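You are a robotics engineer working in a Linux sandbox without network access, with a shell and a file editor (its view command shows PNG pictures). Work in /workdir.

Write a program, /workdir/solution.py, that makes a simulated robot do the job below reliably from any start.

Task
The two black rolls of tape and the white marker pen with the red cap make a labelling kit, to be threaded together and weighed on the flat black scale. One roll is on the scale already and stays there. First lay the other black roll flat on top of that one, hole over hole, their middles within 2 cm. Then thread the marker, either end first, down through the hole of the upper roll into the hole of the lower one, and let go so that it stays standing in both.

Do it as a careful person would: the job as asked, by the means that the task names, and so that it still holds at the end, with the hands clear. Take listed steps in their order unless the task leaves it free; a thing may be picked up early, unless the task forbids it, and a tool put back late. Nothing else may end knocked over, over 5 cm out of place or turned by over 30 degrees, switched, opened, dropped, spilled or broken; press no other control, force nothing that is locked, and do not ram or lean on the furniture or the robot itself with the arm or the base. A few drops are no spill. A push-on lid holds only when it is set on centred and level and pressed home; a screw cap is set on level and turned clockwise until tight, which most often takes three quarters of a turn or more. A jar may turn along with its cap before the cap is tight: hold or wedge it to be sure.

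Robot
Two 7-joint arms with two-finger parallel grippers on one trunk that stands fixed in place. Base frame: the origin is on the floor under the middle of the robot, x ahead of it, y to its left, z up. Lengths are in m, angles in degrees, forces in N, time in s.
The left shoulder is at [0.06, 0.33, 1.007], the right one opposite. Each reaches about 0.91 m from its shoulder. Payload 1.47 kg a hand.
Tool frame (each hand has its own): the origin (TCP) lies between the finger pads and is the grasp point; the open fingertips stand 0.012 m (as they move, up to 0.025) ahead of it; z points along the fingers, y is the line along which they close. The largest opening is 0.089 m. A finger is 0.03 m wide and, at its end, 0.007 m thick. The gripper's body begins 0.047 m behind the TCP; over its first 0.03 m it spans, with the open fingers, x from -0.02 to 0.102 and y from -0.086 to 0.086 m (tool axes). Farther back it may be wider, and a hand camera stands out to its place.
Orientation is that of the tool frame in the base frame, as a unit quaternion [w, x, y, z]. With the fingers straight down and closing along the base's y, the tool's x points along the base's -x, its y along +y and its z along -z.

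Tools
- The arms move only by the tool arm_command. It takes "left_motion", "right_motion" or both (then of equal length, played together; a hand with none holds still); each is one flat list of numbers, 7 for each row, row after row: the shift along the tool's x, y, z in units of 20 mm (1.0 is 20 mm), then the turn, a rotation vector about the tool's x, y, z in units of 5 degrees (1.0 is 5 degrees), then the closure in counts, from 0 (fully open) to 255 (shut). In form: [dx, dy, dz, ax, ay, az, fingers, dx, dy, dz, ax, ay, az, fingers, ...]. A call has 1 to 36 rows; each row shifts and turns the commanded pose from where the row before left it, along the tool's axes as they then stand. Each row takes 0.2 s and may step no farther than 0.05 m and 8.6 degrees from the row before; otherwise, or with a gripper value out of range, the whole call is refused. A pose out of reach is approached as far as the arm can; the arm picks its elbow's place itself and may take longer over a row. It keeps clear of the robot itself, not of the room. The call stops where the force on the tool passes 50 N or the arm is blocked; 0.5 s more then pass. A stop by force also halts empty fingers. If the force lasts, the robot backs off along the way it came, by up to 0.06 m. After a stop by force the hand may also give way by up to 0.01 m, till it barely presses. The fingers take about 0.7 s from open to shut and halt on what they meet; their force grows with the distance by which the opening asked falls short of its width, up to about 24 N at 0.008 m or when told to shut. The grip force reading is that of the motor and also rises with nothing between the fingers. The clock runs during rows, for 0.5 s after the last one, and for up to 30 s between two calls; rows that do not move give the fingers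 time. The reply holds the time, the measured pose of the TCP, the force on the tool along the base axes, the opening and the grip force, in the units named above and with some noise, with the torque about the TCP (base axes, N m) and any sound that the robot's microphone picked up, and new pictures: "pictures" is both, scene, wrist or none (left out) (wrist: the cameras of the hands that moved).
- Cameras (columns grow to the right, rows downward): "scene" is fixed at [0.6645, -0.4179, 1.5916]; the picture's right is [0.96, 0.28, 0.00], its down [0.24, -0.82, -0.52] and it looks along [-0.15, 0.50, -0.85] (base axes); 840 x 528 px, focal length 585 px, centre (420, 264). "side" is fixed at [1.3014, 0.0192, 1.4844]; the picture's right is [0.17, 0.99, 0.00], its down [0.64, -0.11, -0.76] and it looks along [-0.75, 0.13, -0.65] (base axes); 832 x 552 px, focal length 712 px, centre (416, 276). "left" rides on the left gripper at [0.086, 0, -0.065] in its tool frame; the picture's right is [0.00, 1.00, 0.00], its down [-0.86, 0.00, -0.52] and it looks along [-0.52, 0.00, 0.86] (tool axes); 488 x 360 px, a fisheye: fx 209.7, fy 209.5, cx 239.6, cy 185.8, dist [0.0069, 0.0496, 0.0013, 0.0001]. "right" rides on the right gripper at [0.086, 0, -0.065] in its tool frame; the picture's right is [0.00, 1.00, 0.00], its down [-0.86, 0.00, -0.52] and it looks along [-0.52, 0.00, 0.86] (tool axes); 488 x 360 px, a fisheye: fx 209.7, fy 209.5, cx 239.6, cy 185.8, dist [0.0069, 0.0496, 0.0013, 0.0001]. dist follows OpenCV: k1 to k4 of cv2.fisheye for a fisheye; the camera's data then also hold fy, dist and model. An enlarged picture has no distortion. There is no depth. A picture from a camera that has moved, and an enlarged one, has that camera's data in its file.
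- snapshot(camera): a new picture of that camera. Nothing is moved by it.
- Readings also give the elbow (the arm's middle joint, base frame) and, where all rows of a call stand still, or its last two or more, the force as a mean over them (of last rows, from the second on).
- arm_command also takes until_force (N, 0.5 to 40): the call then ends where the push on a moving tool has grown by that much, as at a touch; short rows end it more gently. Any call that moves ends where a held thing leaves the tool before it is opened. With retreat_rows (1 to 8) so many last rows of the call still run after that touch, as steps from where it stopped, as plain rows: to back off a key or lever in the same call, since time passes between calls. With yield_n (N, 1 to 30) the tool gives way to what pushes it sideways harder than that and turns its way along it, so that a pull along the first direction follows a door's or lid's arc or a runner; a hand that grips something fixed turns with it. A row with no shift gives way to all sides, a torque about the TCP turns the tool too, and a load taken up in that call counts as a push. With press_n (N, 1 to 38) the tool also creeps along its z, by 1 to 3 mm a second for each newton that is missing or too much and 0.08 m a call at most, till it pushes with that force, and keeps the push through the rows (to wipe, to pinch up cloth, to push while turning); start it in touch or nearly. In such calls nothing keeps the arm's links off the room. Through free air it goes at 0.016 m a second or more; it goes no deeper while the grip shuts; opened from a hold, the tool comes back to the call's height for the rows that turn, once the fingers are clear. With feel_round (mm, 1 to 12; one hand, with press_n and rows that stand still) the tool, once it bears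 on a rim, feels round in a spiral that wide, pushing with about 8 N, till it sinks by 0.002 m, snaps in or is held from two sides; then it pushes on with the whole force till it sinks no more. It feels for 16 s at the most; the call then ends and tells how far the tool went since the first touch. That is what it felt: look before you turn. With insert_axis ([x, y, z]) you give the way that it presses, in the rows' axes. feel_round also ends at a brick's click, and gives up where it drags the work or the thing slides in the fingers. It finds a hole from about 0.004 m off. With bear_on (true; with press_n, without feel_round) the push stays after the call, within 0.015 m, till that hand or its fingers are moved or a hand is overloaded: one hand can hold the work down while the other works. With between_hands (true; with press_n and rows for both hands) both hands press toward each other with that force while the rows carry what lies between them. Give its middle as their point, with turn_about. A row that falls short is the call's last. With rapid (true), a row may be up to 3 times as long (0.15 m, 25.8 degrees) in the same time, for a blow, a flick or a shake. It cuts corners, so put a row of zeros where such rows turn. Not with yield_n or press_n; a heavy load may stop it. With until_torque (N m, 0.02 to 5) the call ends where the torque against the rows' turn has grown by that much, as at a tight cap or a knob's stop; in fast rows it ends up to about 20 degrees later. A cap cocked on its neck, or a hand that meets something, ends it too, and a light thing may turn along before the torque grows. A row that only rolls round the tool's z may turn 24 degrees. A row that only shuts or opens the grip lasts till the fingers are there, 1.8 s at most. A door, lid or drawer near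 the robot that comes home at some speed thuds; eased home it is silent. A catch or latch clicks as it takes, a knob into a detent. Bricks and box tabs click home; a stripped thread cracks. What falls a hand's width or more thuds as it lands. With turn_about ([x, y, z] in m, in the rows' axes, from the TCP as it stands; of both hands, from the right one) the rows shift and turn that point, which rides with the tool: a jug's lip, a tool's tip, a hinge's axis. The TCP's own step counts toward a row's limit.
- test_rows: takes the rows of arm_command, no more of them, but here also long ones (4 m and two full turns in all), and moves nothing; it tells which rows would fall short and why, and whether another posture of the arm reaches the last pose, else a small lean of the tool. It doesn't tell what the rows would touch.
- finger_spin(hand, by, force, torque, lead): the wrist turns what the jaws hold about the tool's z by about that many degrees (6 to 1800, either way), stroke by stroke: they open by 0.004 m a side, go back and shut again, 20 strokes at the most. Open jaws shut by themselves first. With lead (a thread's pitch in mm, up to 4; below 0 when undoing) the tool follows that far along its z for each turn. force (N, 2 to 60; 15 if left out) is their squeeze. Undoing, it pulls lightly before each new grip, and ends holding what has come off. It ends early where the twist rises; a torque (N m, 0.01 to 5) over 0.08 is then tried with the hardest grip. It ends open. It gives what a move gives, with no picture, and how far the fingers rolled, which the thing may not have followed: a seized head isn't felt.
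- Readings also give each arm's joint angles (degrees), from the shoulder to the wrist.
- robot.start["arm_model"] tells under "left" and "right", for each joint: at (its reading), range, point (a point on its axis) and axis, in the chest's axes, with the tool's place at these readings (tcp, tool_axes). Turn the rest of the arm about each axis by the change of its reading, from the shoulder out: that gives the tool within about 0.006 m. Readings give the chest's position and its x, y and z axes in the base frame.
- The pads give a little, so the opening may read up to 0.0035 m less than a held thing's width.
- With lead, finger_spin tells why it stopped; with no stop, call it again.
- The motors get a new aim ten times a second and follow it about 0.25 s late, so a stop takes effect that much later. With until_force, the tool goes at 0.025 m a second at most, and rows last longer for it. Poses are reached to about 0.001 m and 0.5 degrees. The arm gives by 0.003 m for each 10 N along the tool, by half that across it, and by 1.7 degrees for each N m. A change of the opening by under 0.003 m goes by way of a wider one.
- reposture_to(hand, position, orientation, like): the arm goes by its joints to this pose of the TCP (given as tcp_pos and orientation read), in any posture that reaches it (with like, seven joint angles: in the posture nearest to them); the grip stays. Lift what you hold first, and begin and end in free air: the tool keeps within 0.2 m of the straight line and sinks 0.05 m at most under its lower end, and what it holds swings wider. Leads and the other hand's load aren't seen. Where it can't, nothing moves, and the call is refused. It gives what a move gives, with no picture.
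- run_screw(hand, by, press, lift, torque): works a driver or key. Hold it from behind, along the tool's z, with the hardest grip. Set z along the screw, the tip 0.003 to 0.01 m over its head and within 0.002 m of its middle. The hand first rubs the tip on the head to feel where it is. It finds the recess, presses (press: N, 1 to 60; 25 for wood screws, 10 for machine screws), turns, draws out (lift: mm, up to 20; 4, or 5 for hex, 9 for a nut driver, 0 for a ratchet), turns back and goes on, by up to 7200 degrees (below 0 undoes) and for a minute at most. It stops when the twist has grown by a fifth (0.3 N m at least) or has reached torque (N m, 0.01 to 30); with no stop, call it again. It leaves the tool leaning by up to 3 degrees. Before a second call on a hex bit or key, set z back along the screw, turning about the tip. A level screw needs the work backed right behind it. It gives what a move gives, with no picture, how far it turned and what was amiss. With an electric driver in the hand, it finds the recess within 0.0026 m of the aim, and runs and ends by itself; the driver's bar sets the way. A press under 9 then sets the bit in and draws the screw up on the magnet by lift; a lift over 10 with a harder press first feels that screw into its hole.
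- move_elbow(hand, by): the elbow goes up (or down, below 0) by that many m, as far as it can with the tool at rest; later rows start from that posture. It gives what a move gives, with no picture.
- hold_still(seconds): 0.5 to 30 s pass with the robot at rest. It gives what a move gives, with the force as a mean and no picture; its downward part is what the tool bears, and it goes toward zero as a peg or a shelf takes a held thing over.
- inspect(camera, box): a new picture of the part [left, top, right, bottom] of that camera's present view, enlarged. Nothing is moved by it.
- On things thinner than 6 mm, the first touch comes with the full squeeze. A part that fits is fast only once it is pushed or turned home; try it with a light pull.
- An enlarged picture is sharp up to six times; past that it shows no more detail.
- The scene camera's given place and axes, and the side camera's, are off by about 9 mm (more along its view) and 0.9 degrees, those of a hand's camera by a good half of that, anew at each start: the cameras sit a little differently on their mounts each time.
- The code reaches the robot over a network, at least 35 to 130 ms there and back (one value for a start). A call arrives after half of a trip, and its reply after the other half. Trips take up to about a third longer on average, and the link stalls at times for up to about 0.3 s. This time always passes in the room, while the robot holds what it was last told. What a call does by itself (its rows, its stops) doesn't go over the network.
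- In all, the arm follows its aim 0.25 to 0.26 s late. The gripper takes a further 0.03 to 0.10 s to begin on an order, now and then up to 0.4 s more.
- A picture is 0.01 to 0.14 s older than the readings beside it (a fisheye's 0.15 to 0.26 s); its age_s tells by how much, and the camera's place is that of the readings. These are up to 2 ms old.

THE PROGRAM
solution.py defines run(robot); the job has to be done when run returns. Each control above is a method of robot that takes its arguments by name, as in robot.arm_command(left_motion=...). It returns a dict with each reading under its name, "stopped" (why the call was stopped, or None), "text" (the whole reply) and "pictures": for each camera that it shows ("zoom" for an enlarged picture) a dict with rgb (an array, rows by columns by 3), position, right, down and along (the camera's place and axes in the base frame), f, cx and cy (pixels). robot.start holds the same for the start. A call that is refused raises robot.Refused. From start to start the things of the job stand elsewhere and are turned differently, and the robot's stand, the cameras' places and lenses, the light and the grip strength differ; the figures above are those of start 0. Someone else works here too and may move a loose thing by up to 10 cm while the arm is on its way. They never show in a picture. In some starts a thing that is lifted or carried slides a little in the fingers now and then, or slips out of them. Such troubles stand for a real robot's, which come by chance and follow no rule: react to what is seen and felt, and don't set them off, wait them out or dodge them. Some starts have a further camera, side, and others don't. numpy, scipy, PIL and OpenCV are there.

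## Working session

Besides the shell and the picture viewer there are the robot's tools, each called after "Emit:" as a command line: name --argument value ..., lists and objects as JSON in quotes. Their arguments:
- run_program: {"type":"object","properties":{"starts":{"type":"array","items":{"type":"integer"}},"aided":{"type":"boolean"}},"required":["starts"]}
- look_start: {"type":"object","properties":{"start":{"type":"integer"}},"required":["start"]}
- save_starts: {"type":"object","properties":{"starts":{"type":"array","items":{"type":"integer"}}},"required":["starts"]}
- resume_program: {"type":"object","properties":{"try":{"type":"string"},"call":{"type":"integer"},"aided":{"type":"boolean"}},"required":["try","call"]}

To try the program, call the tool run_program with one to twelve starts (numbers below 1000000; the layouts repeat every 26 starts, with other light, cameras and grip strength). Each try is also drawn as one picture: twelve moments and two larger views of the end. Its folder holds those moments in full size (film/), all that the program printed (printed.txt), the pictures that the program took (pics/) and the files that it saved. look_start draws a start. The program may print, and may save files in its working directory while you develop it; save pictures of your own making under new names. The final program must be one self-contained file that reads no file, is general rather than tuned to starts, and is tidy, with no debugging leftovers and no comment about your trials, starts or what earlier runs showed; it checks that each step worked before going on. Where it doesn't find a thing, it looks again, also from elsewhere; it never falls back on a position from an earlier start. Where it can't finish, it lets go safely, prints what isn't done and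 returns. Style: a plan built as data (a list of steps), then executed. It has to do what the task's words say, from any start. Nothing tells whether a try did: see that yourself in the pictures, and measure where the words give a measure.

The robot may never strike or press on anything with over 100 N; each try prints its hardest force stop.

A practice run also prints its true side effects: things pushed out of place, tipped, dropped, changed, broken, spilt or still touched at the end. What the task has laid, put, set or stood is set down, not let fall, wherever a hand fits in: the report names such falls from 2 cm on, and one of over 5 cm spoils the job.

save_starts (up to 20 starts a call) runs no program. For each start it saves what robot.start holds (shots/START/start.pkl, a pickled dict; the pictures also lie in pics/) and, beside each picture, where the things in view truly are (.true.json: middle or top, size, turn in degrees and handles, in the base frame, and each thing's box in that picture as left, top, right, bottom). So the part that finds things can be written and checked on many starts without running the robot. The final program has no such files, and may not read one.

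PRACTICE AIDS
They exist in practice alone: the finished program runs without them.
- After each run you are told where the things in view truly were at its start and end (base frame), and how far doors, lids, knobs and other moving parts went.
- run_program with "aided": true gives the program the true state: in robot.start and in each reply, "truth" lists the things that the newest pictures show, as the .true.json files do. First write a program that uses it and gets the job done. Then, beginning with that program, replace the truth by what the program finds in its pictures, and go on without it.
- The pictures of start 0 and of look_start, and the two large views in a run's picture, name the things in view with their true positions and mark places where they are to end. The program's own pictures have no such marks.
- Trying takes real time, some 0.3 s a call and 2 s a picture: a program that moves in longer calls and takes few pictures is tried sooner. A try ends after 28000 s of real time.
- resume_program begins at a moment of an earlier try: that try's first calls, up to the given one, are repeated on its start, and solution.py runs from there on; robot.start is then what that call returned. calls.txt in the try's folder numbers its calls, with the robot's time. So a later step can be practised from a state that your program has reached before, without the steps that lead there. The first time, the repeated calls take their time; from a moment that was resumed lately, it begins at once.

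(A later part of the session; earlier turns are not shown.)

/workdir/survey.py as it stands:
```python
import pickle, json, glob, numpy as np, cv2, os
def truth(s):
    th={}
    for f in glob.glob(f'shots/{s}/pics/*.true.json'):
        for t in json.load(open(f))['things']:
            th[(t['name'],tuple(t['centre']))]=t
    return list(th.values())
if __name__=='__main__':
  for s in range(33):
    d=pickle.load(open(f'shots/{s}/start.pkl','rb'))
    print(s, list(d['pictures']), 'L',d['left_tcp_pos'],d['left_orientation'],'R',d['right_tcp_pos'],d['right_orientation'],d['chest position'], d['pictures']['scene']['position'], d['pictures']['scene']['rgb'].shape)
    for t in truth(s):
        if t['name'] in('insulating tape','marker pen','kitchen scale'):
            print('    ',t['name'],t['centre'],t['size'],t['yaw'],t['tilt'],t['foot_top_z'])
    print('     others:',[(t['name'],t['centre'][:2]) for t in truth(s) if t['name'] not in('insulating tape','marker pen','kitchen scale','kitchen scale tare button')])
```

```bash
cd /workdir; mkdir -p tmp; cat > mont.py <<'E'
import cv2, numpy as np, sys
def mont(files,out,cols,scale=1.0,labels=None):
    ims=[]
    for i,f in enumerate(files):
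        im=cv2.imread(f) if isinstance(f,str) else f
        im=cv2.resize(im,None,fx=scale,fy=scale,interpolation=cv2.INTER_AREA if scale<1 else cv2.INTER_CUBIC)
        if labels: cv2.putText(im,str(labels[i]),(5,20),0,0.6,(0,255,255),2)
        ims.append(im)
    h=max(i.shape[0] for i in ims);w=max(i.shape[1] for i in ims)
    rows=(len(ims)+cols-1)//cols
    M=np.zeros((rows*h,cols*w,3),np.uint8)
    for k,i in enumerate(ims): M[k//cols*h:k//cols*h+i.shape[0],k%cols*w:k%cols*w+i.shape[1]]=i
    cv2.imwrite(out,M)
E
python3 -c "
from mont import mont
for k in range(3):
    ss=list(range(k*9,k*9+9))
    mont([f'shots/{s}/pics/000_scene.png' for s in ss],f'tmp/scene{k}.png',3,0.75,ss)
"
```

```text
(no output)
```

View /workdir/tmp/scene0.png

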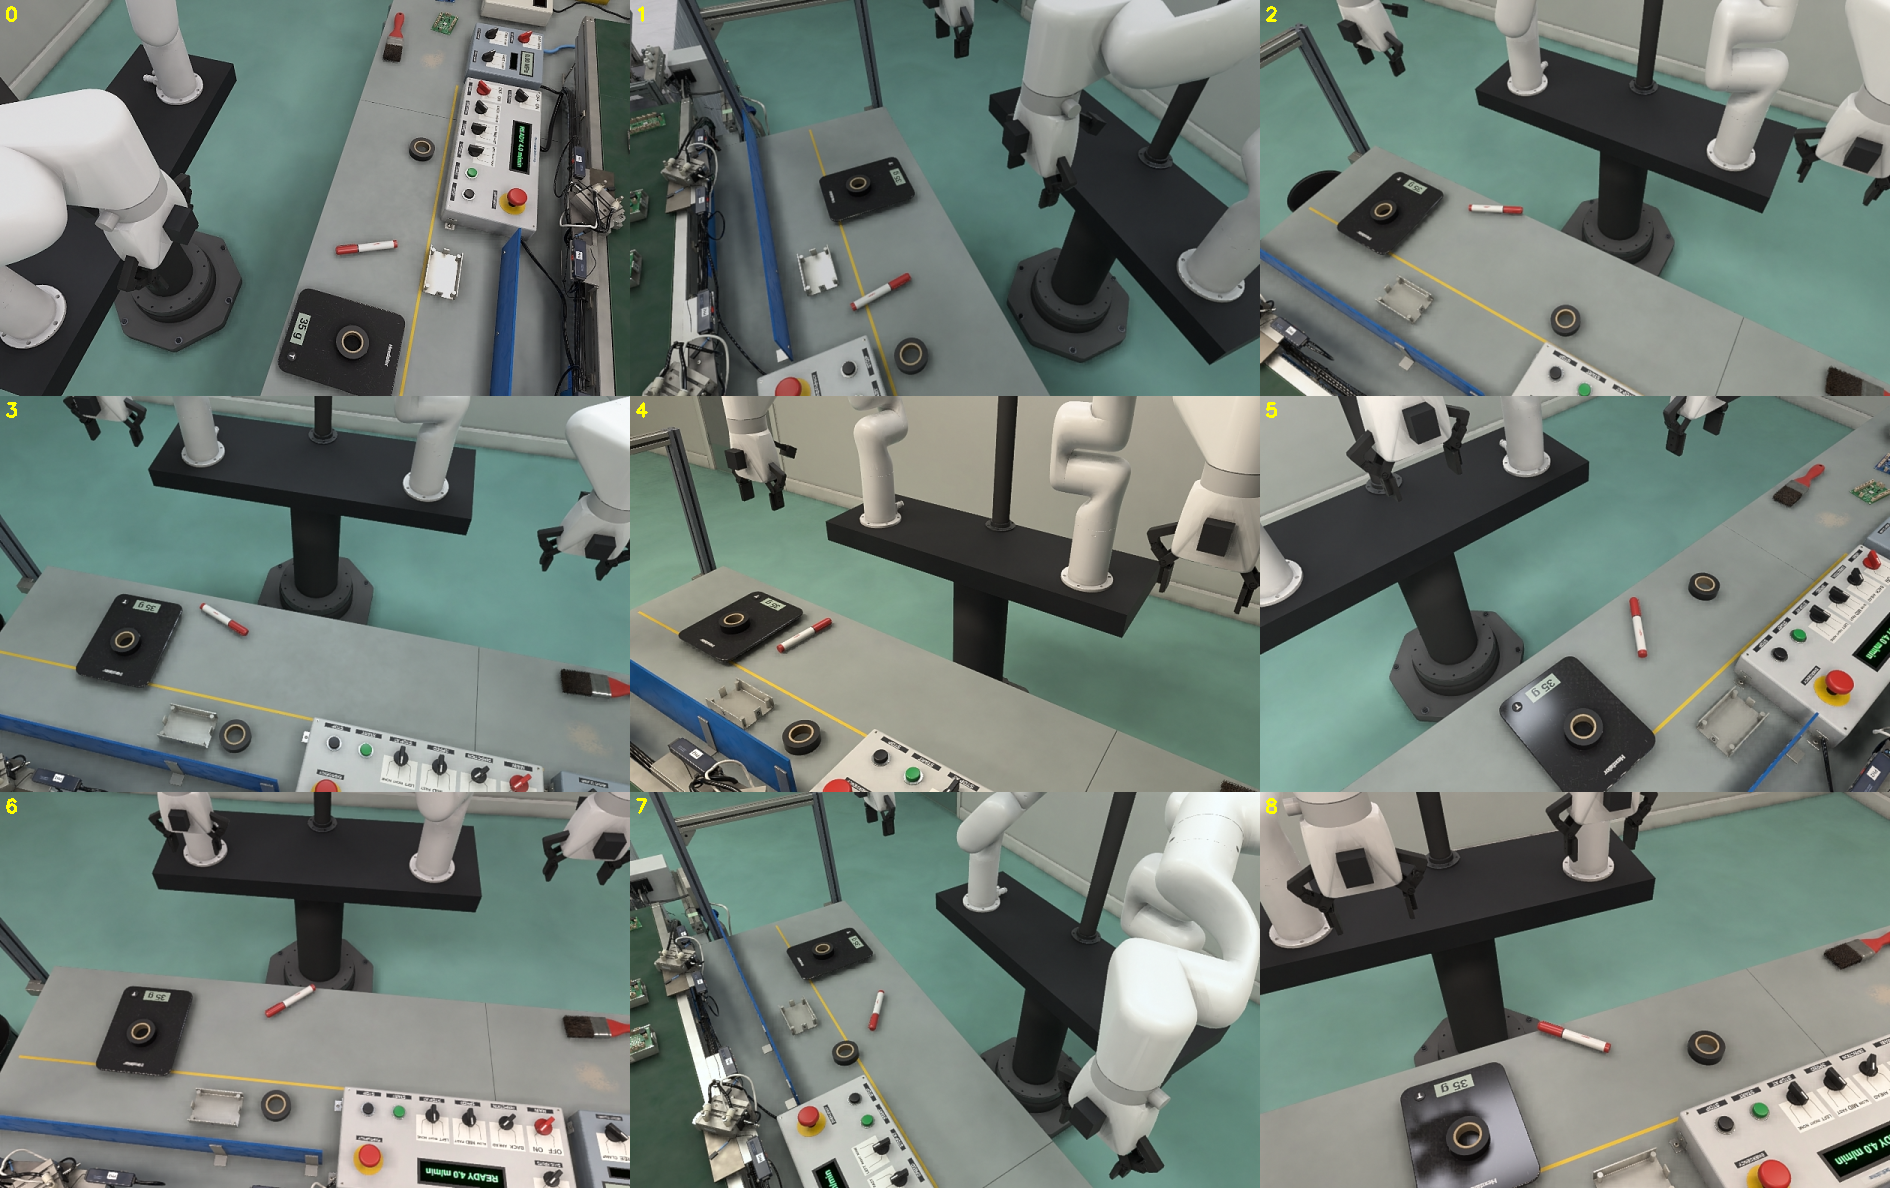

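View /workdir/tmp/scene1.png

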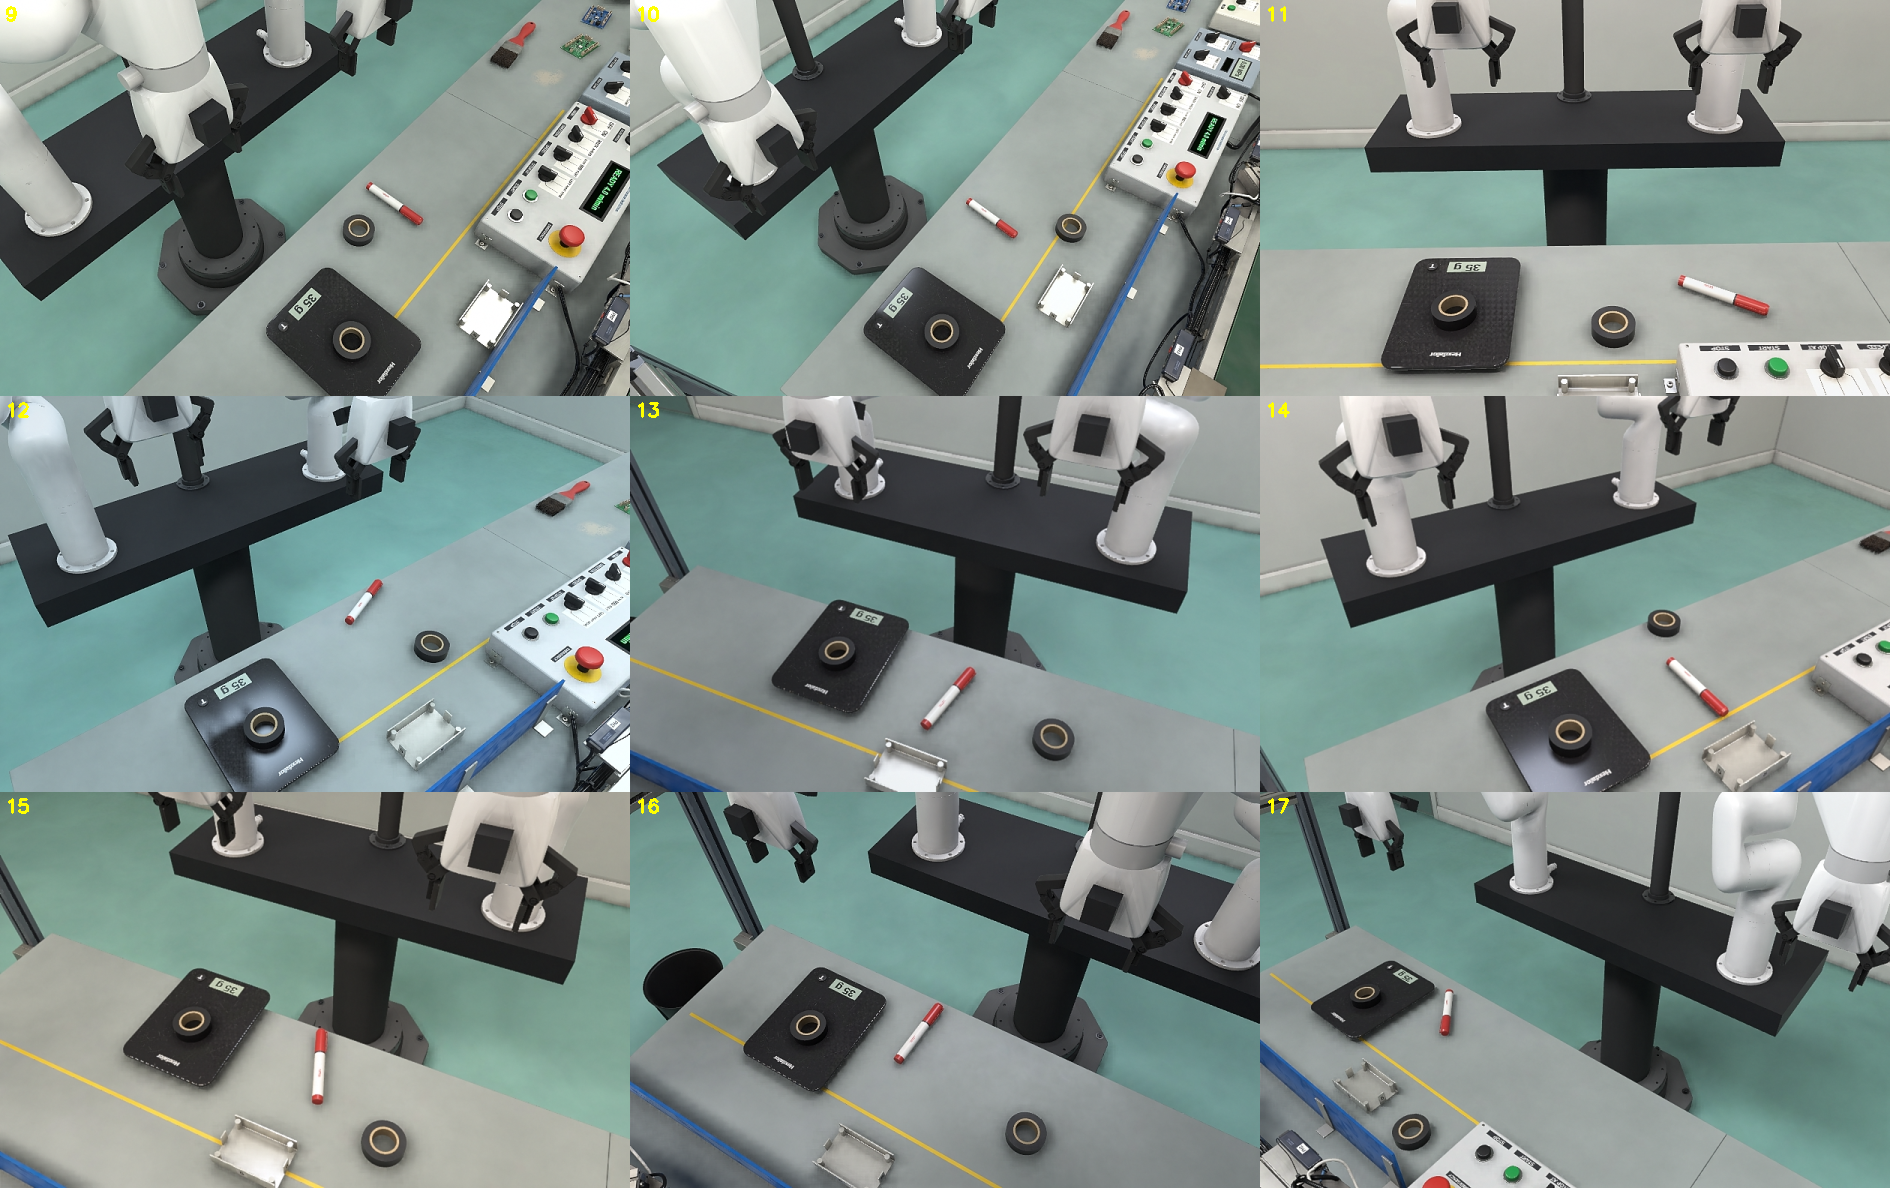

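View /workdir/tmp/scene2.png

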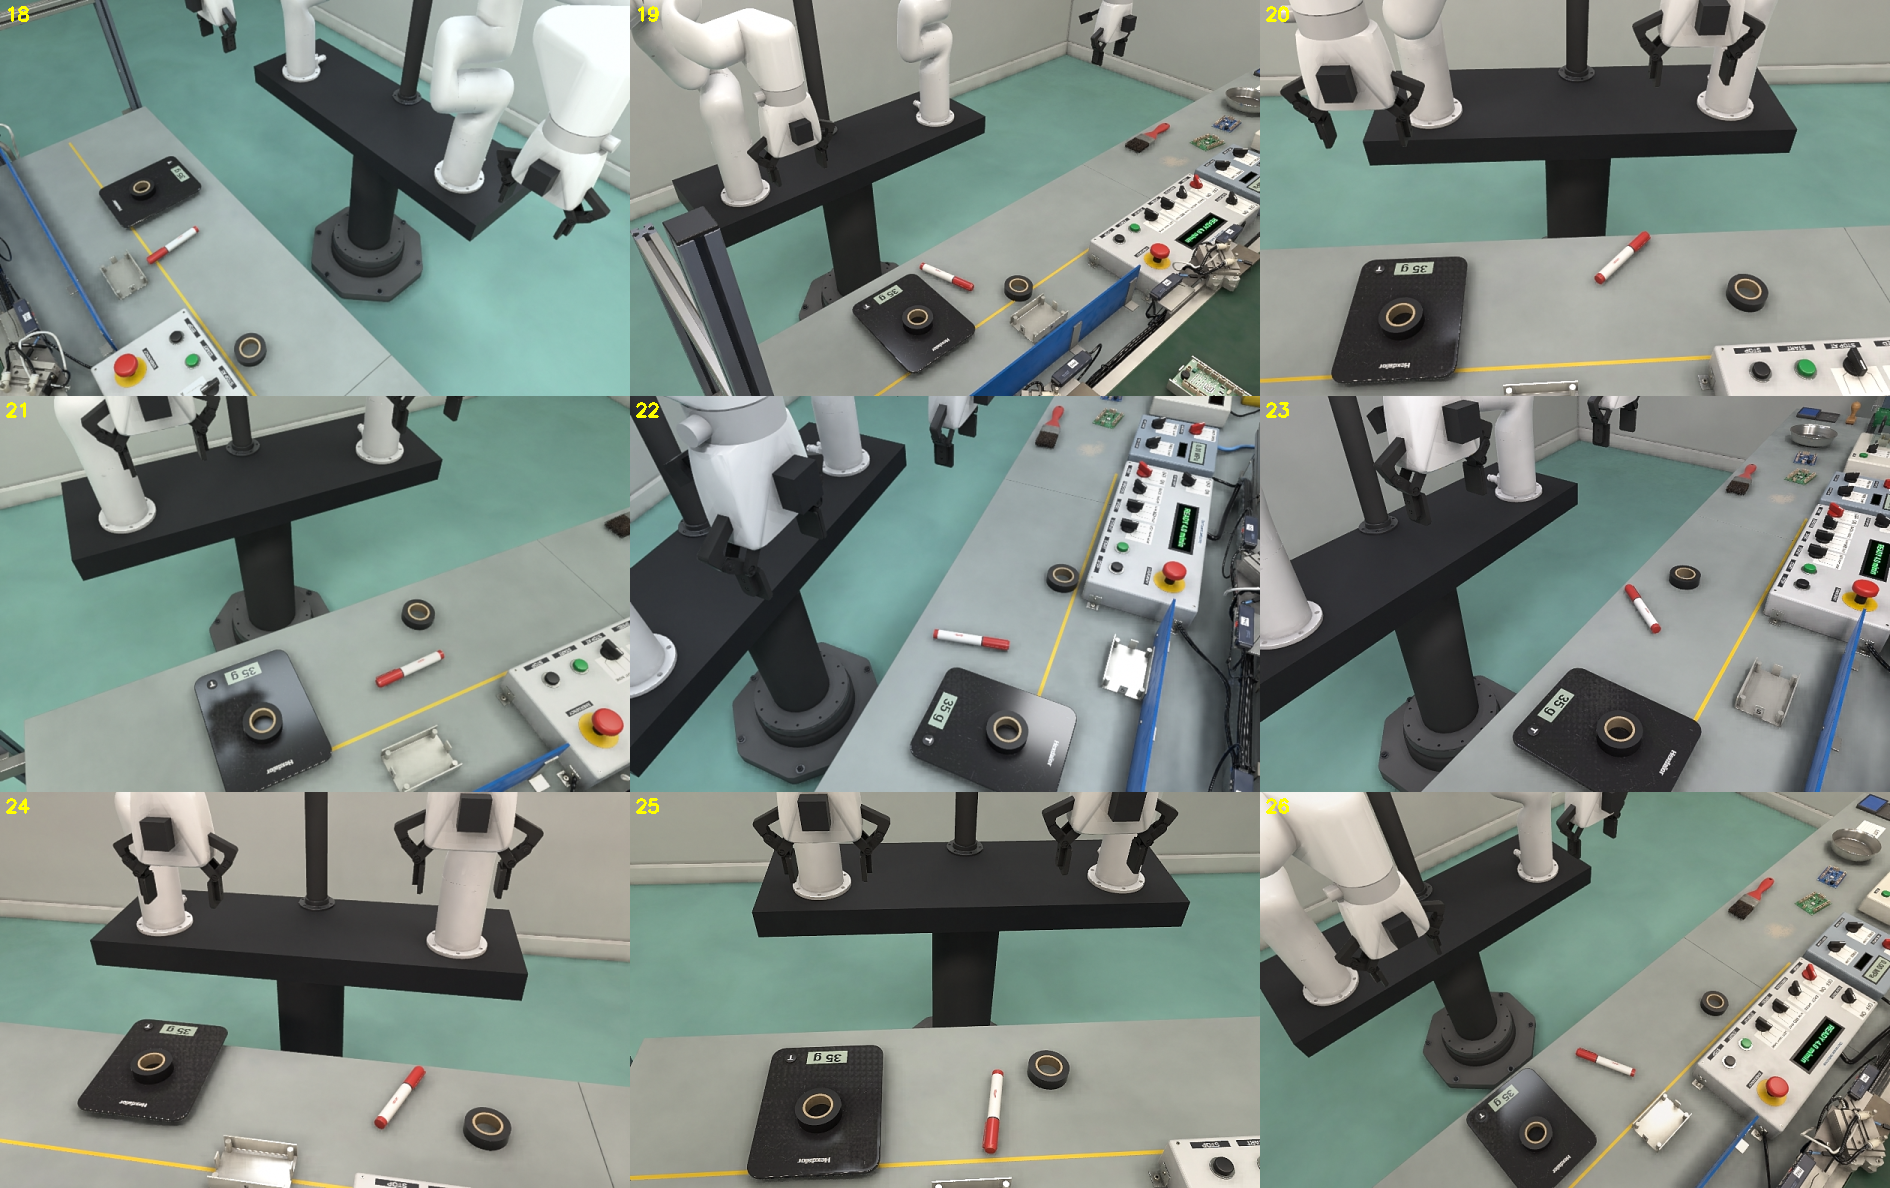

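```bash
cd /workdir; python3 -c "
import pickle, numpy as np
from survey import truth
for s in range(26):
    d=pickle.load(open(f'shots/{s}/start.pkl','rb'))
    T=truth(s)
    out=[]
    for t in T:
        if t['name'] in('insulating tape','marker pen'):
            c=t['centre']; out.append('%s L%.3f R%.3f'%(t['name'][:4]+('S' if c[2]>0.74 else ''),np.hypot(c[0]-.06,c[1]-.33),np.hypot(c[0]-.06,c[1]+.33)))
    print(s,d['left_joint angles'],d['right_joint angles'],sorted(out))
for s in (0,1,2,3):
    d=pickle.load(open(f'shots/{s}/start.pkl','rb'))
    for c in d['pictures']:
        p=d['pictures'][c]; print(s,c,p['f'],p['cx'],p['cy'],p.get('dist'),p['rgb'].shape)
print([t for s in (12,15) for t in truth(s) if 'carrier' in t['name'] or 'stop' in t['name'] or 'selector' in t['name']])
from mont import mont
mont([f'shots/{s}/pics/000_{c}.png' for s in (3,8,12,19) for c in ('left','right')],'tmp/a.png',4,1)
"
```

```text
0 [-38.0, 8.3, -3.8, 104.2, 0.6, 67.5, 138.1] [77.6, -36.9, -45.7, 125.7, -25.7, 82.8, -138.3] ['insu L0.672 R0.933', 'insuS L0.816 R0.634', 'mark L0.678 R0.692']
1 [39.7, -13.1, -13.7, 121.3, -3.2, 71.4, -152.6] [79.2, -35.5, -44.7, 119.1, -24.1, 88.0, -138.7] ['insu L0.639 R0.846', 'insuS L0.822 R0.617', 'mark L0.689 R0.764']
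2 [-27.9, -15.2, -1.0, 114.8, -0.3, 80.4, 151.2] [-64.1, -17.7, 45.6, 119.1, 13.1, 73.9, 156.4] ['insu L0.643 R0.807', 'insuS L0.908 R0.608', 'mark L0.643 R0.502']
3 [-17.2, 8.7, -15.6, 104.6, 2.5, 67.0, 146.3] [60.2, -37.3, -43.8, 123.7, -24.9, 85.5, -155.1] ['insu L0.855 R0.881', 'insuS L0.886 R0.661', 'mark L0.681 R0.599']
4 [-8.3, 8.2, -27.0, 98.4, 3.8, 74.3, 143.9] [91.0, -17.4, -77.6, 118.8, -18.6, 66.2, -158.3] ['insu L0.780 R0.870', 'insuS L0.833 R0.615', 'mark L0.687 R0.586']
5 [-102.7, -26.2, 86.8, 102.2, 26.6, 80.4, 158.9] [38.7, -12.3, -0.1, 115.4, 0.0, 76.9, -141.4] ['insu L0.585 R0.895', 'insuS L0.763 R0.713', 'mark L0.588 R0.756']
6 [-61.3, -17.6, 27.8, 117.1, 8.3, 78.7, 143.8] [54.9, -50.7, -28.0, 151.0, -21.8, 77.1, -138.6] ['insu L0.809 R0.804', 'insuS L0.897 R0.608', 'mark L0.588 R0.574']
7 [3.0, 9.6, -31.4, 104.3, 5.4, 67.6, 149.9] [-64.5, -41.4, 40.6, 123.3, 25.5, 90.5, 148.4] ['insu L0.720 R0.738', 'insuS L0.885 R0.559', 'mark L0.661 R0.585']
8 [38.7, -18.3, -15.3, 124.6, -5.0, 73.1, -154.4] [83.2, -20.5, -51.8, 123.4, -17.0, 70.4, -140.9] ['insu L0.582 R0.864', 'insuS L0.755 R0.644', 'mark L0.525 R0.641']
9 [57.8, -10.1, -27.7, 112.4, -4.8, 76.7, -148.4] [82.9, -28.5, -49.0, 119.8, -21.5, 80.5, -138.7] ['insu L0.559 R0.598', 'insuS L0.772 R0.630', 'mark L0.527 R0.672']
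10 [25.3, 9.4, 16.1, 88.7, -2.6, 82.3, -138.5] [-69.9, -31.6, 44.2, 124.7, 21.8, 79.8, 145.8] ['insu L0.786 R0.754', 'insuS L0.939 R0.611', 'mark L0.701 R0.583']
11 [93.0, -26.6, -68.0, 117.6, -25.6, 74.6, -145.4] [82.8, -23.1, -51.4, 124.3, -18.9, 71.5, -140.1] ['insu L0.684 R0.734', 'insuS L0.788 R0.628', 'mark L0.576 R0.790']
12 [4.3, 7.0, 23.7, 105.8, -3.0, 67.8, -151.0] [79.0, -33.5, -45.0, 119.4, -23.1, 86.0, -139.1] ['insu L0.672 R0.769', 'insuS L0.829 R0.616', 'mark L0.529 R0.627']
13 [36.2, -25.7, -16.2, 125.3, -7.1, 79.6, -157.2] [53.6, -9.8, -24.6, 119.5, -4.3, 69.5, -149.2] ['insu L0.514 R0.801', 'insuS L0.659 R0.550', 'mark L0.545 R0.665']
14 [40.3, -11.4, -13.0, 116.4, -2.6, 74.7, -151.7] [-62.5, -24.8, 48.8, 118.4, 18.8, 79.1, 159.9] ['insu L0.535 R0.600', 'insuS L0.832 R0.615', 'mark L0.698 R0.696']
15 [74.0, -23.2, -57.4, 116.9, -19.9, 76.9, -156.5] [47.1, -9.0, -18.1, 116.8, -2.9, 71.7, -149.9] ['insu L0.593 R0.832', 'insuS L0.683 R0.579', 'mark L0.546 R0.676']
16 [40.7, -7.7, -11.8, 117.6, -1.7, 69.9, -150.4] [76.6, -36.9, -69.5, 124.7, -36.0, 73.6, -156.7] ['insu L0.573 R0.713', 'insuS L0.819 R0.561', 'mark L0.633 R0.515']
17 [-54.8, -16.4, 20.5, 119.6, 5.9, 75.9, 143.6] [-84.4, 32.2, 101.7, 111.5, -32.2, 77.8, -153.1] ['insu L0.808 R0.868', 'insuS L0.854 R0.611', 'mark L0.684 R0.566']
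18 [-53.9, -15.5, 7.9, 118.1, 2.2, 77.2, 133.2] [85.8, -22.0, -50.7, 113.7, -17.1, 80.9, -140.0] ['insu L0.689 R0.980', 'insuS L0.818 R0.681', 'mark L0.740 R0.773']
19 [-0.1, 8.7, -32.7, 99.2, 4.9, 73.5, 146.1] [69.1, -27.7, -58.4, 119.3, -24.0, 77.3, -160.4] ['insu L0.798 R0.781', 'insuS L0.879 R0.662', 'mark L0.738 R0.624']
20 [41.2, -7.1, -11.5, 112.2, -1.5, 74.7, -149.9] [-82.5, -28.5, 71.8, 118.6, 28.3, 73.2, 158.1] ['insu L0.537 R0.763', 'insuS L0.845 R0.559', 'mark L0.527 R0.573']
21 [39.6, -15.1, -14.1, 117.3, -3.7, 77.4, -153.2] [76.8, -38.2, -43.4, 121.9, -25.2, 88.0, -138.9] ['insu L0.548 R0.689', 'insuS L0.819 R0.618', 'mark L0.666 R0.719']
22 [40.7, -6.8, -11.6, 118.8, -1.5, 67.9, -150.3] [81.0, -42.5, -48.8, 118.7, -30.6, 92.1, -140.3] ['insu L0.623 R0.777', 'insuS L0.805 R0.620', 'mark L0.619 R0.565']
23 [38.6, -16.4, -14.9, 127.0, -4.5, 68.9, -154.1] [78.5, -34.7, -47.5, 127.0, -25.3, 79.2, -138.3] ['insu L0.543 R0.754', 'insuS L0.817 R0.619', 'mark L0.563 R0.642']
24 [65.8, -25.0, -48.4, 120.3, -18.9, 77.6, -155.7] [26.2, -3.7, 4.2, 116.1, 0.3, 67.6, -149.6] ['insu L0.510 R0.850', 'insuS L0.679 R0.513', 'mark L0.474 R0.729']
25 [19.1, -1.8, 7.6, 111.0, 0.2, 70.7, -153.4] [90.6, -38.0, -63.3, 123.5, -34.2, 78.2, -139.0] ['insu L0.600 R0.667', 'insuS L0.855 R0.611', 'mark L0.704 R0.677']
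0 scene 585.3 420.0 264.0 None (528, 840, 3)
0 right 209.7 239.6 185.8 [0.0069 0.0496 0.0013 0.0001] (360, 488, 3)
0 left 209.7 239.6 185.8 [0.0069 0.0496 0.0013 0.0001] (360, 488, 3)
0 side 712.5 416.0 276.0 None (552, 832, 3)
1 scene 526.6 420.0 264.0 None (528, 840, 3)
1 right 209.7 239.6 185.8 [0.0069 0.0496 0.0013 0.0001] (360, 488, 3)
1 left 209.7 239.6 185.8 [0.0069 0.0496 0.0013 0.0001] (360, 488, 3)
1 side 688.6 416.0 276.0 None (552, 832, 3)
2 scene 597.9 420.0 264.0 None (528, 840, 3)
2 right 209.7 239.6 185.8 [0.0069 0.0496 0.0013 0.0001] (360, 488, 3)
2 left 209.7 239.6 185.8 [0.0069 0.0496 0.0013 0.0001] (360, 488, 3)
2 side 612.5 416.0 276.0 None (552, 832, 3)
3 scene 666.6 420.0 264.0 None (528, 840, 3)
3 right 209.7 239.6 185.8 [0.0069 0.0496 0.0013 0.0001] (360, 488, 3)
3 left 209.7 239.6 185.8 [0.0069 0.0496 0.0013 0.0001] (360, 488, 3)
3 side 699.3 416.0 276.0 None (552, 832, 3)
[{'name': 'black stop button', 'centre': [0.8, 0.23, 0.779], 'handles': [[0.8, 0.23, 0.785]], 'moves': 'slides', 'axis': [0.0, 0.0, -1.0], 'now': -0.0, 'shut_open': [0.0, 0.005], 'box': [292, 264, 303, 273]}, {'name': 'number five board carrier', 'centre': [0.815, -0.034, 0.733], 'size': [0.068, 0.1, 0.026], 'yaw': 0.0, 'tilt': 0, 'foot_top_z': [0.72, 0.746], 'box': [159, 243, 206, 270]}, {'name': 'station selector', 'centre': [0.8, 0.355, 0.784], 'handles': [[0.8, 0.355, 0.79]], 'moves': 'turns', 'axis': [0.0, 0.0, -1.0], 'pivot': [0.8, 0.355, 0.775], 'now': 60.0, 'shut_open': [0.0, 120.0]}, {'name': 'red emergency stop', 'centre': [0.895, 0.235, 0.799], 'handles': [[0.895, 0.235, 0.805]], 'moves': 'slides', 'axis': [0.0, 0.0, -1.0], 'now': 0.0, 'shut_open': [0.0, 0.008], 'box': [286, 287, 304, 304]}, {'name': 'black stop button', 'centre': [0.8, 0.28, 0.779], 'handles': [[0.8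, 0.28, 0.785]], 'moves': 'slides', 'axis': [0.0, 0.0, -1.0], 'now': -0.0, 'shut_open': [0.0, 0.005], 'box': [234, 257, 243, 264]}, {'name': 'station selector', 'centre': [0.8, 0.405, 0.784], 'handles': [[0.8, 0.405, 0.79]], 'moves': 'turns', 'axis': [0.0, 0.0, -1.0], 'pivot': [0.8, 0.405, 0.775], 'now': 60.0, 'shut_open': [0.0, 120.0], 'box': [284, 254, 295, 269]}, {'name': 'number five board carrier', 'centre': [0.738, 0.1, 0.733], 'size': [0.068, 0.1, 0.026], 'yaw': 0.0, 'tilt': 0, 'foot_top_z': [0.72, 0.746], 'box': [144, 214, 189, 241]}]
```

View /workdir/tmp/a.png

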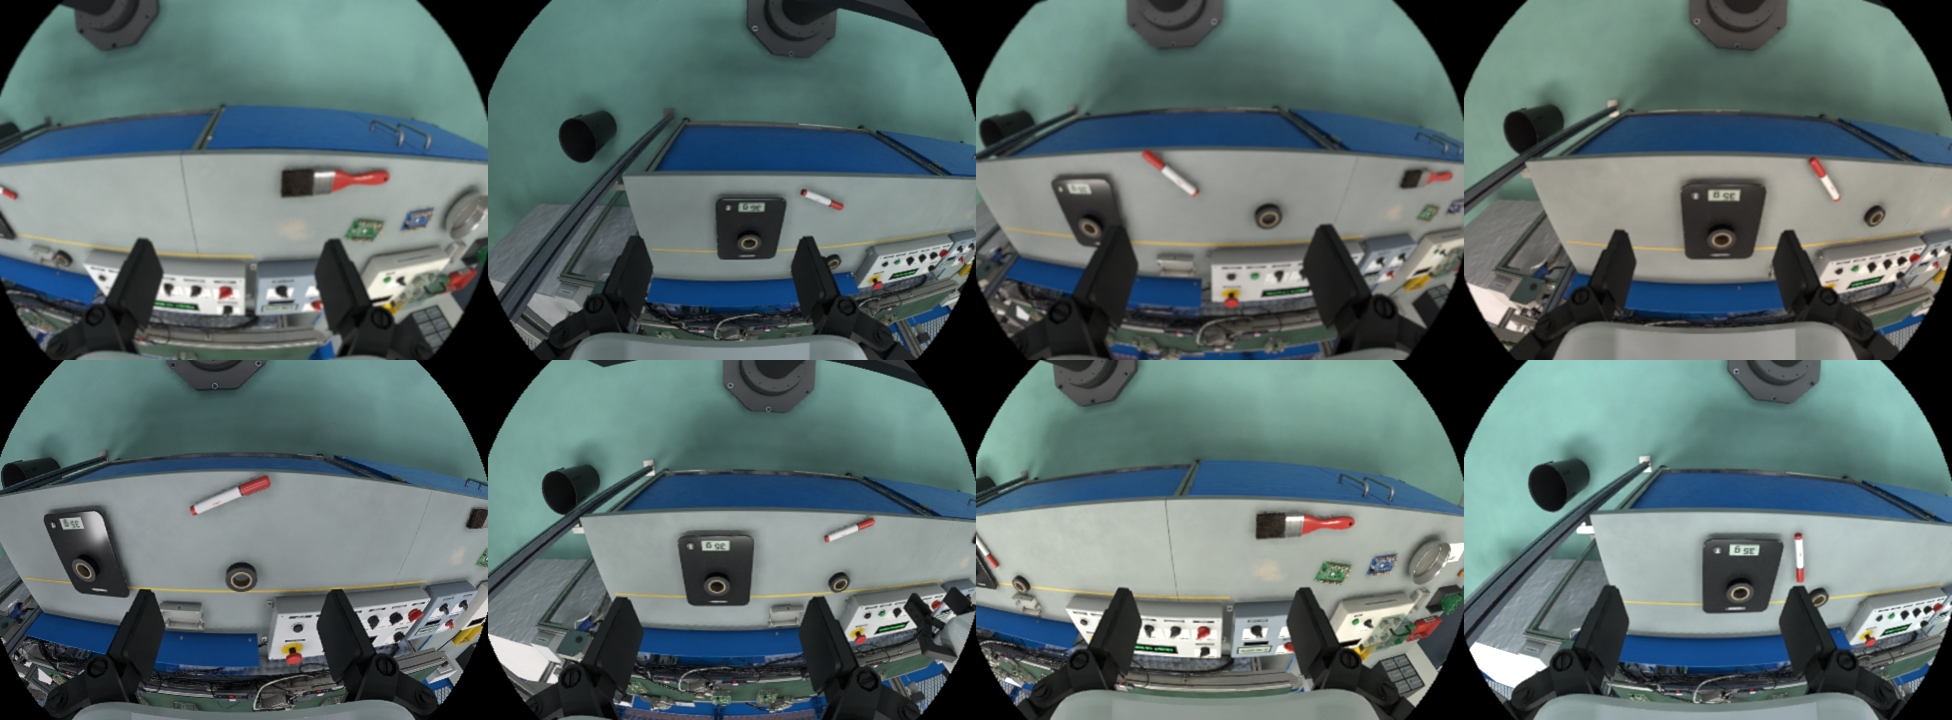

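```bash
cd /workdir; cat > base.py <<'E'
import numpy as np, cv2, pickle, time
from scipy.spatial.transform import Rotation as Rot
def quat_R(q): return Rot.from_quat([q[1],q[2],q[3],q[0]]).as_matrix()
def R_quat(R):
    q=Rot.from_matrix(R).as_quat(); return [float(q[3]),float(q[0]),float(q[1]),float(q[2])]
def aim(az,tilt):
    """tool leaning: fingers point along azimuth az by tilt from straight down; camera on the az side"""
    a,t=np.radians(az),np.radians(tilt)
    h=np.array([np.cos(a),np.sin(a),0]); up=np.array([0,0,1.])
    z=np.sin(t)*h-np.cos(t)*up; x=np.cos(t)*h+np.sin(t)*up
    return np.column_stack([x,np.cross(z,x),z])
class Arm:
    def __init__(s,robot,hand):
        s.r=robot; s.h=hand; s.last=robot.start; s.grip=0
    def pose(s): return np.array(s.last[s.h+'_tcp_pos']),quat_R(s.last[s.h+'_orientation'])
    def rows(s,p,R,step=0.03,turn=6,grip=None):
        p0,R0=s.pose(); rv=Rot.from_matrix(R0.T@R).as_rotvec()
        n=int(max(1,np.ceil(np.linalg.norm(p-p0)/step),np.ceil(np.degrees(np.linalg.norm(rv))/turn)))
        out=[]
        for i in range(n):
            Ri=R0@Rot.from_rotvec(rv*i/n).as_matrix()
            out+=list(Ri.T@(p-p0)/n/0.02)+list(np.degrees(rv)/n/5)+[s.grip]
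        return [float(v) for v in out]
    def cmd(s,rows,**k):
        s.last=s.r.arm_command(**{s.h+'_motion':rows},**k); return s.last
    def go(s,p,R,step=0.03,turn=6,**k):
        p=np.array(p,float); rows=s.rows(p,R,step,turn)
        while rows:
            s.cmd(rows[:252],**k); rows=rows[252:]
            if s.last['stopped']: break
        p1,R1=s.pose()
        print('go',s.h,np.round(p,4),'err mm',np.round((p1-p)*1e3,1),'deg %.2f'%np.degrees(Rot.from_matrix(R1.T@R).magnitude()),s.last['stopped'],s.last[s.h+'_joint angles'],s.last[s.h+'_wrist_force'],'t',s.last['t'])
        return s.last
    def fingers(s,c,n=1):
        s.grip=c; return s.cmd([0,0,0,0,0,0,c]*n)
E
cat base.py > solution.py; cat >> solution.py <<'E'
def run(robot):
    a=Arm(robot,'right')
    print({k:v for k,v in robot.start.items() if k=='truth'})
    r=robot.reposture_to(hand='right',position=[0.58,-0.05,0.90],orientation=R_quat(aim(25,30)))
    a.last=r; print(r['text'])
    for c in (0,30,60,100,140,180,200,220,240,255,0):
        r=a.fingers(c); print(c,r['right_grip_width'],r['right_gripper_force'],r['t'])
    r=robot.snapshot(camera='right'); print(r['text'], list(r))
    r=robot.inspect(camera='right',box=[150,60,390,240]); print(r['text']); print({k:(v if k!='rgb' else v.shape) for k,v in r['pictures']['zoom'].items()})
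    r=robot.inspect(camera='right',box=[200,100,280,180]); print({k:(v if k!='rgb' else v.shape) for k,v in r['pictures']['zoom'].items()})
    r=robot.inspect(camera='right',box=[0,0,488,360]); print({k:(v if k!='rgb' else v.shape) for k,v in r['pictures']['zoom'].items()})
    for tilt in (0,30,45):
        for c in (0,60,200):
            a.grip=c
            a.go([0.57,-0.02,0.77],aim(25,tilt))
            r=a.go([0.57,-0.02,0.72],aim(25,tilt),step=0.003,until_force=2)
            print('touch',tilt,c,r['right_grip_width'],a.pose()[0])
            if tilt==0 and c==0: print(r['text'])
            a.go(a.pose()[0]+[0,0,0.02],aim(25,tilt))
    a.grip=0
    a.go([0.57,-0.02,0.85],aim(90,0))
    robot.snapshot(camera='side')
    a.go([0.60,-0.02,0.80],aim(90,0))
    r=robot.snapshot(camera='side')
    p=r['pictures']['side']; d=np.array([0.60,-0.02,0.92])-p['position']; u=p['cx']+p['f']*(d@p['right'])/(d@p['along']); v=p['cy']+p['f']*(d@p['down'])/(d@p['along'])
    try: robot.inspect(camera='side',box=[u-130,max(0,v-130),u+130,v+130])
    except Exception as e: print(e)
    print(robot.test_rows(right_motion=[0,20,0,0,0,0,0]))
E
```

```text
(no output)
```

Emit:
run_program --starts '[1]' --aided true

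```text
start 1: the program ran to its end; ended at 66 s after 49 calls; force stops 0; side effects: none; picture: runs/003_start1/film.png
truly, at the start (base frame, m): insulating tape middle [0.692, 0.233, 0.729], turned -94.0 degrees; insulating tape middle [0.668, -0.223, 0.747], turned -90.0 degrees; marker pen middle [0.703, 0.082, 0.729], turned -170.0 degrees; kitchen scale tare button middle [0.564, -0.278, 0.739], slid to -0.0 (shut 0.0, open 0.002); kitchen scale middle [0.65, -0.223, 0.729], turned -90.0 degrees; black stop button middle [0.8, 0.23, 0.779], slid to -0.0 (shut 0.0, open 0.005)
truly, at the end (base frame, m): insulating tape middle [0.692, 0.233, 0.729], turned -94.0 degrees; insulating tape middle [0.668, -0.223, 0.747], turned -90.0 degrees; marker pen middle [0.703, 0.082, 0.729], turned -170.0 degrees; kitchen scale middle [0.65, -0.223, 0.729], turned -90.0 degrees; number five board carrier middle [0.815, -0.023, 0.733], turned 0.0 degrees; kitchen scale tare button middle [0.564, -0.278, 0.739], slid to -0.0 (shut 0.0, open 0.002); black stop button middle [0.8, 0.23, 0.779], slid to -0.0 (shut 0.0, open 0.005); green start button middle [0.8, 0.29, 0.779], slid to -0.0 (shut 0.0, open 0.005); red emergency stop middle [0.895, 0.235, 0.799], slid to 0.0 (shut 0.0, open 0.008); right amplifier lead middle [0.986, -0.157, 0.814]; left fibre loop middle [0.989, 0.111, 0.83]; left switch lead middle [0.974, 0.167, 0.853]; station selector middle [0.8, 0.355, 0.784], turned to 60.0 degrees (shut 0.0, open 120.0); left cylinder cable middle [0.982, 0.209, 0.851]
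truly, parts that move: kitchen scale tare button slides from 0 (shut) to 2 (open) mm: -0 at the start, -0 to -0 on the way, -0 at the end; black stop button slides from 0 (shut) to 5 (open) mm: -0 at the start, -0 to -0 on the way, -0 at the end; green start button slides from 0 (shut) to 5 (open) mm: -0 at the start, -0 to -0 on the way, -0 at the end; red emergency stop slides from 0 (shut) to 8 (open) mm: 0 at the start, 0 to 0 on the way, 0 at the end; station selector turns from 0 (shut) to 120 (open) degrees: 60 at the start, 60 to 60 on the way, 60 at the end
o clear posture reaches the last pose from here)', 'truth': [{'name': 'insulating tape', 'centre': [0.692, 0.233, 0.729], 'size': [0.062, 0.062, 0.019], 'yaw': -94.0, 'tilt': 0, 'foot_top_z': [0.72, 0.739]}, {'name': 'insulating tape', 'centre': [0.668, -0.223, 0.747], 'size': [0.062, 0.062, 0.019], 'yaw': -90.0, 'tilt': 0, 'foot_top_z': [0.738, 0.757]}, {'name': 'marker pen', 'centre': [0.703, 0.082, 0.729], 'size': [0.135, 0.02, 0.018], 'yaw': -170.0, 'tilt': 0, 'foot_top_z': [0.72, 0.738]}, {'name': 'kitchen scale', 'centre': [0.65, -0.223, 0.729], 'size': [0.17, 0.22, 0.018], 'yaw': -90.0, 'tilt': 0, 'foot_top_z': [0.72, 0.738]}, {'name': 'number five board carrier', 'centre': [0.815, -0.023, 0.733], 'size': [0.068, 0.1, 0.026], 'yaw': 0.0, 'tilt': 0, 'foot_top_z': [0.72, 0.746]}, {'name': 'kitchen scale tare button', 'centre': [0.564, -0.278, 0.739], 'handles': [[0.564, -0.278, 0.741]], 'moves': 'slides', 'axis': [0.0, 0.0, -1.0], 'now': -0.0, 'shut_open': [0.0, 0.002]}, {'name': 'black stop button', 'centre': [0.8, 0.23, 0.779], 'handles': [[0.8, 0.23, 0.785]], 'moves': 'slides', 'axis': [0.0, 0.0, -1.0], 'now': -0.0, 'shut_open': [0.0, 0.005]}, {'name': 'green start button', 'centre': [0.8, 0.29, 0.779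], 'handles': [[0.8, 0.29, 0.785]], 'moves': 'slides', 'axis': [0.0, 0.0, -1.0], 'now': -0.0, 'shut_open': [0.0, 0.005]}, {'name': 'red emergency stop', 'centre': [0.895, 0.235, 0.799], 'handles': [[0.895, 0.235, 0.805]], 'moves': 'slides', 'axis': [0.0, 0.0, -1.0], 'now': 0.0, 'shut_open': [0.0, 0.008]}, {'name': 'right amplifier lead', 'centre': [0.986, -0.157, 0.814], 'corners': [[0.99, -0.228, 0.793], [0.988, -0.108, 0.847], [0.988, -0.109, 0.843], [0.987, -0.229, 0.789]], 'top_z': 0.868}, {'name': 'left fibre loop', 'centre': [0.989, 0.111, 0.83], 'corners': [[0.992, 0.065, 0.8], [0.985, 0.135, 0.867], [0.985, 0.135, 0.864], [0.992, 0.065, 0.8]], 'top_z': 0.869}, {'name': 'left switch lead', 'centre': [0.974, 0.167, 0.853], 'corners': [[0.996, 0.141, 0.893], [0.989, 0.216, 0.818], [0.989, 0.216, 0.818], [0.965, 0.145, 0.871]], 'top_z': 0.893}, {'name': 'station selector', 'centre': [0.8, 0.355, 0.784], 'handles': [[0.8, 0.355, 0.79]], 'moves': 'turns', 'axis': [0.0, 0.0, -1.0], 'pivot': [0.8, 0.355, 0.775], 'now': 60.0, 'shut_open': [0.0, 120.0]}, {'name': 'left cylinder cable', 'centre': [0.982, 0.209, 0.851], 'corners': [[0.99, 0.241, 0.874], [0.973, 0.243, 0.873], [0.994, 0.153, 0.818], [0.994, 0.153, 0.818]], 'top_z': 0.875}], 'pictures': {}}
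```

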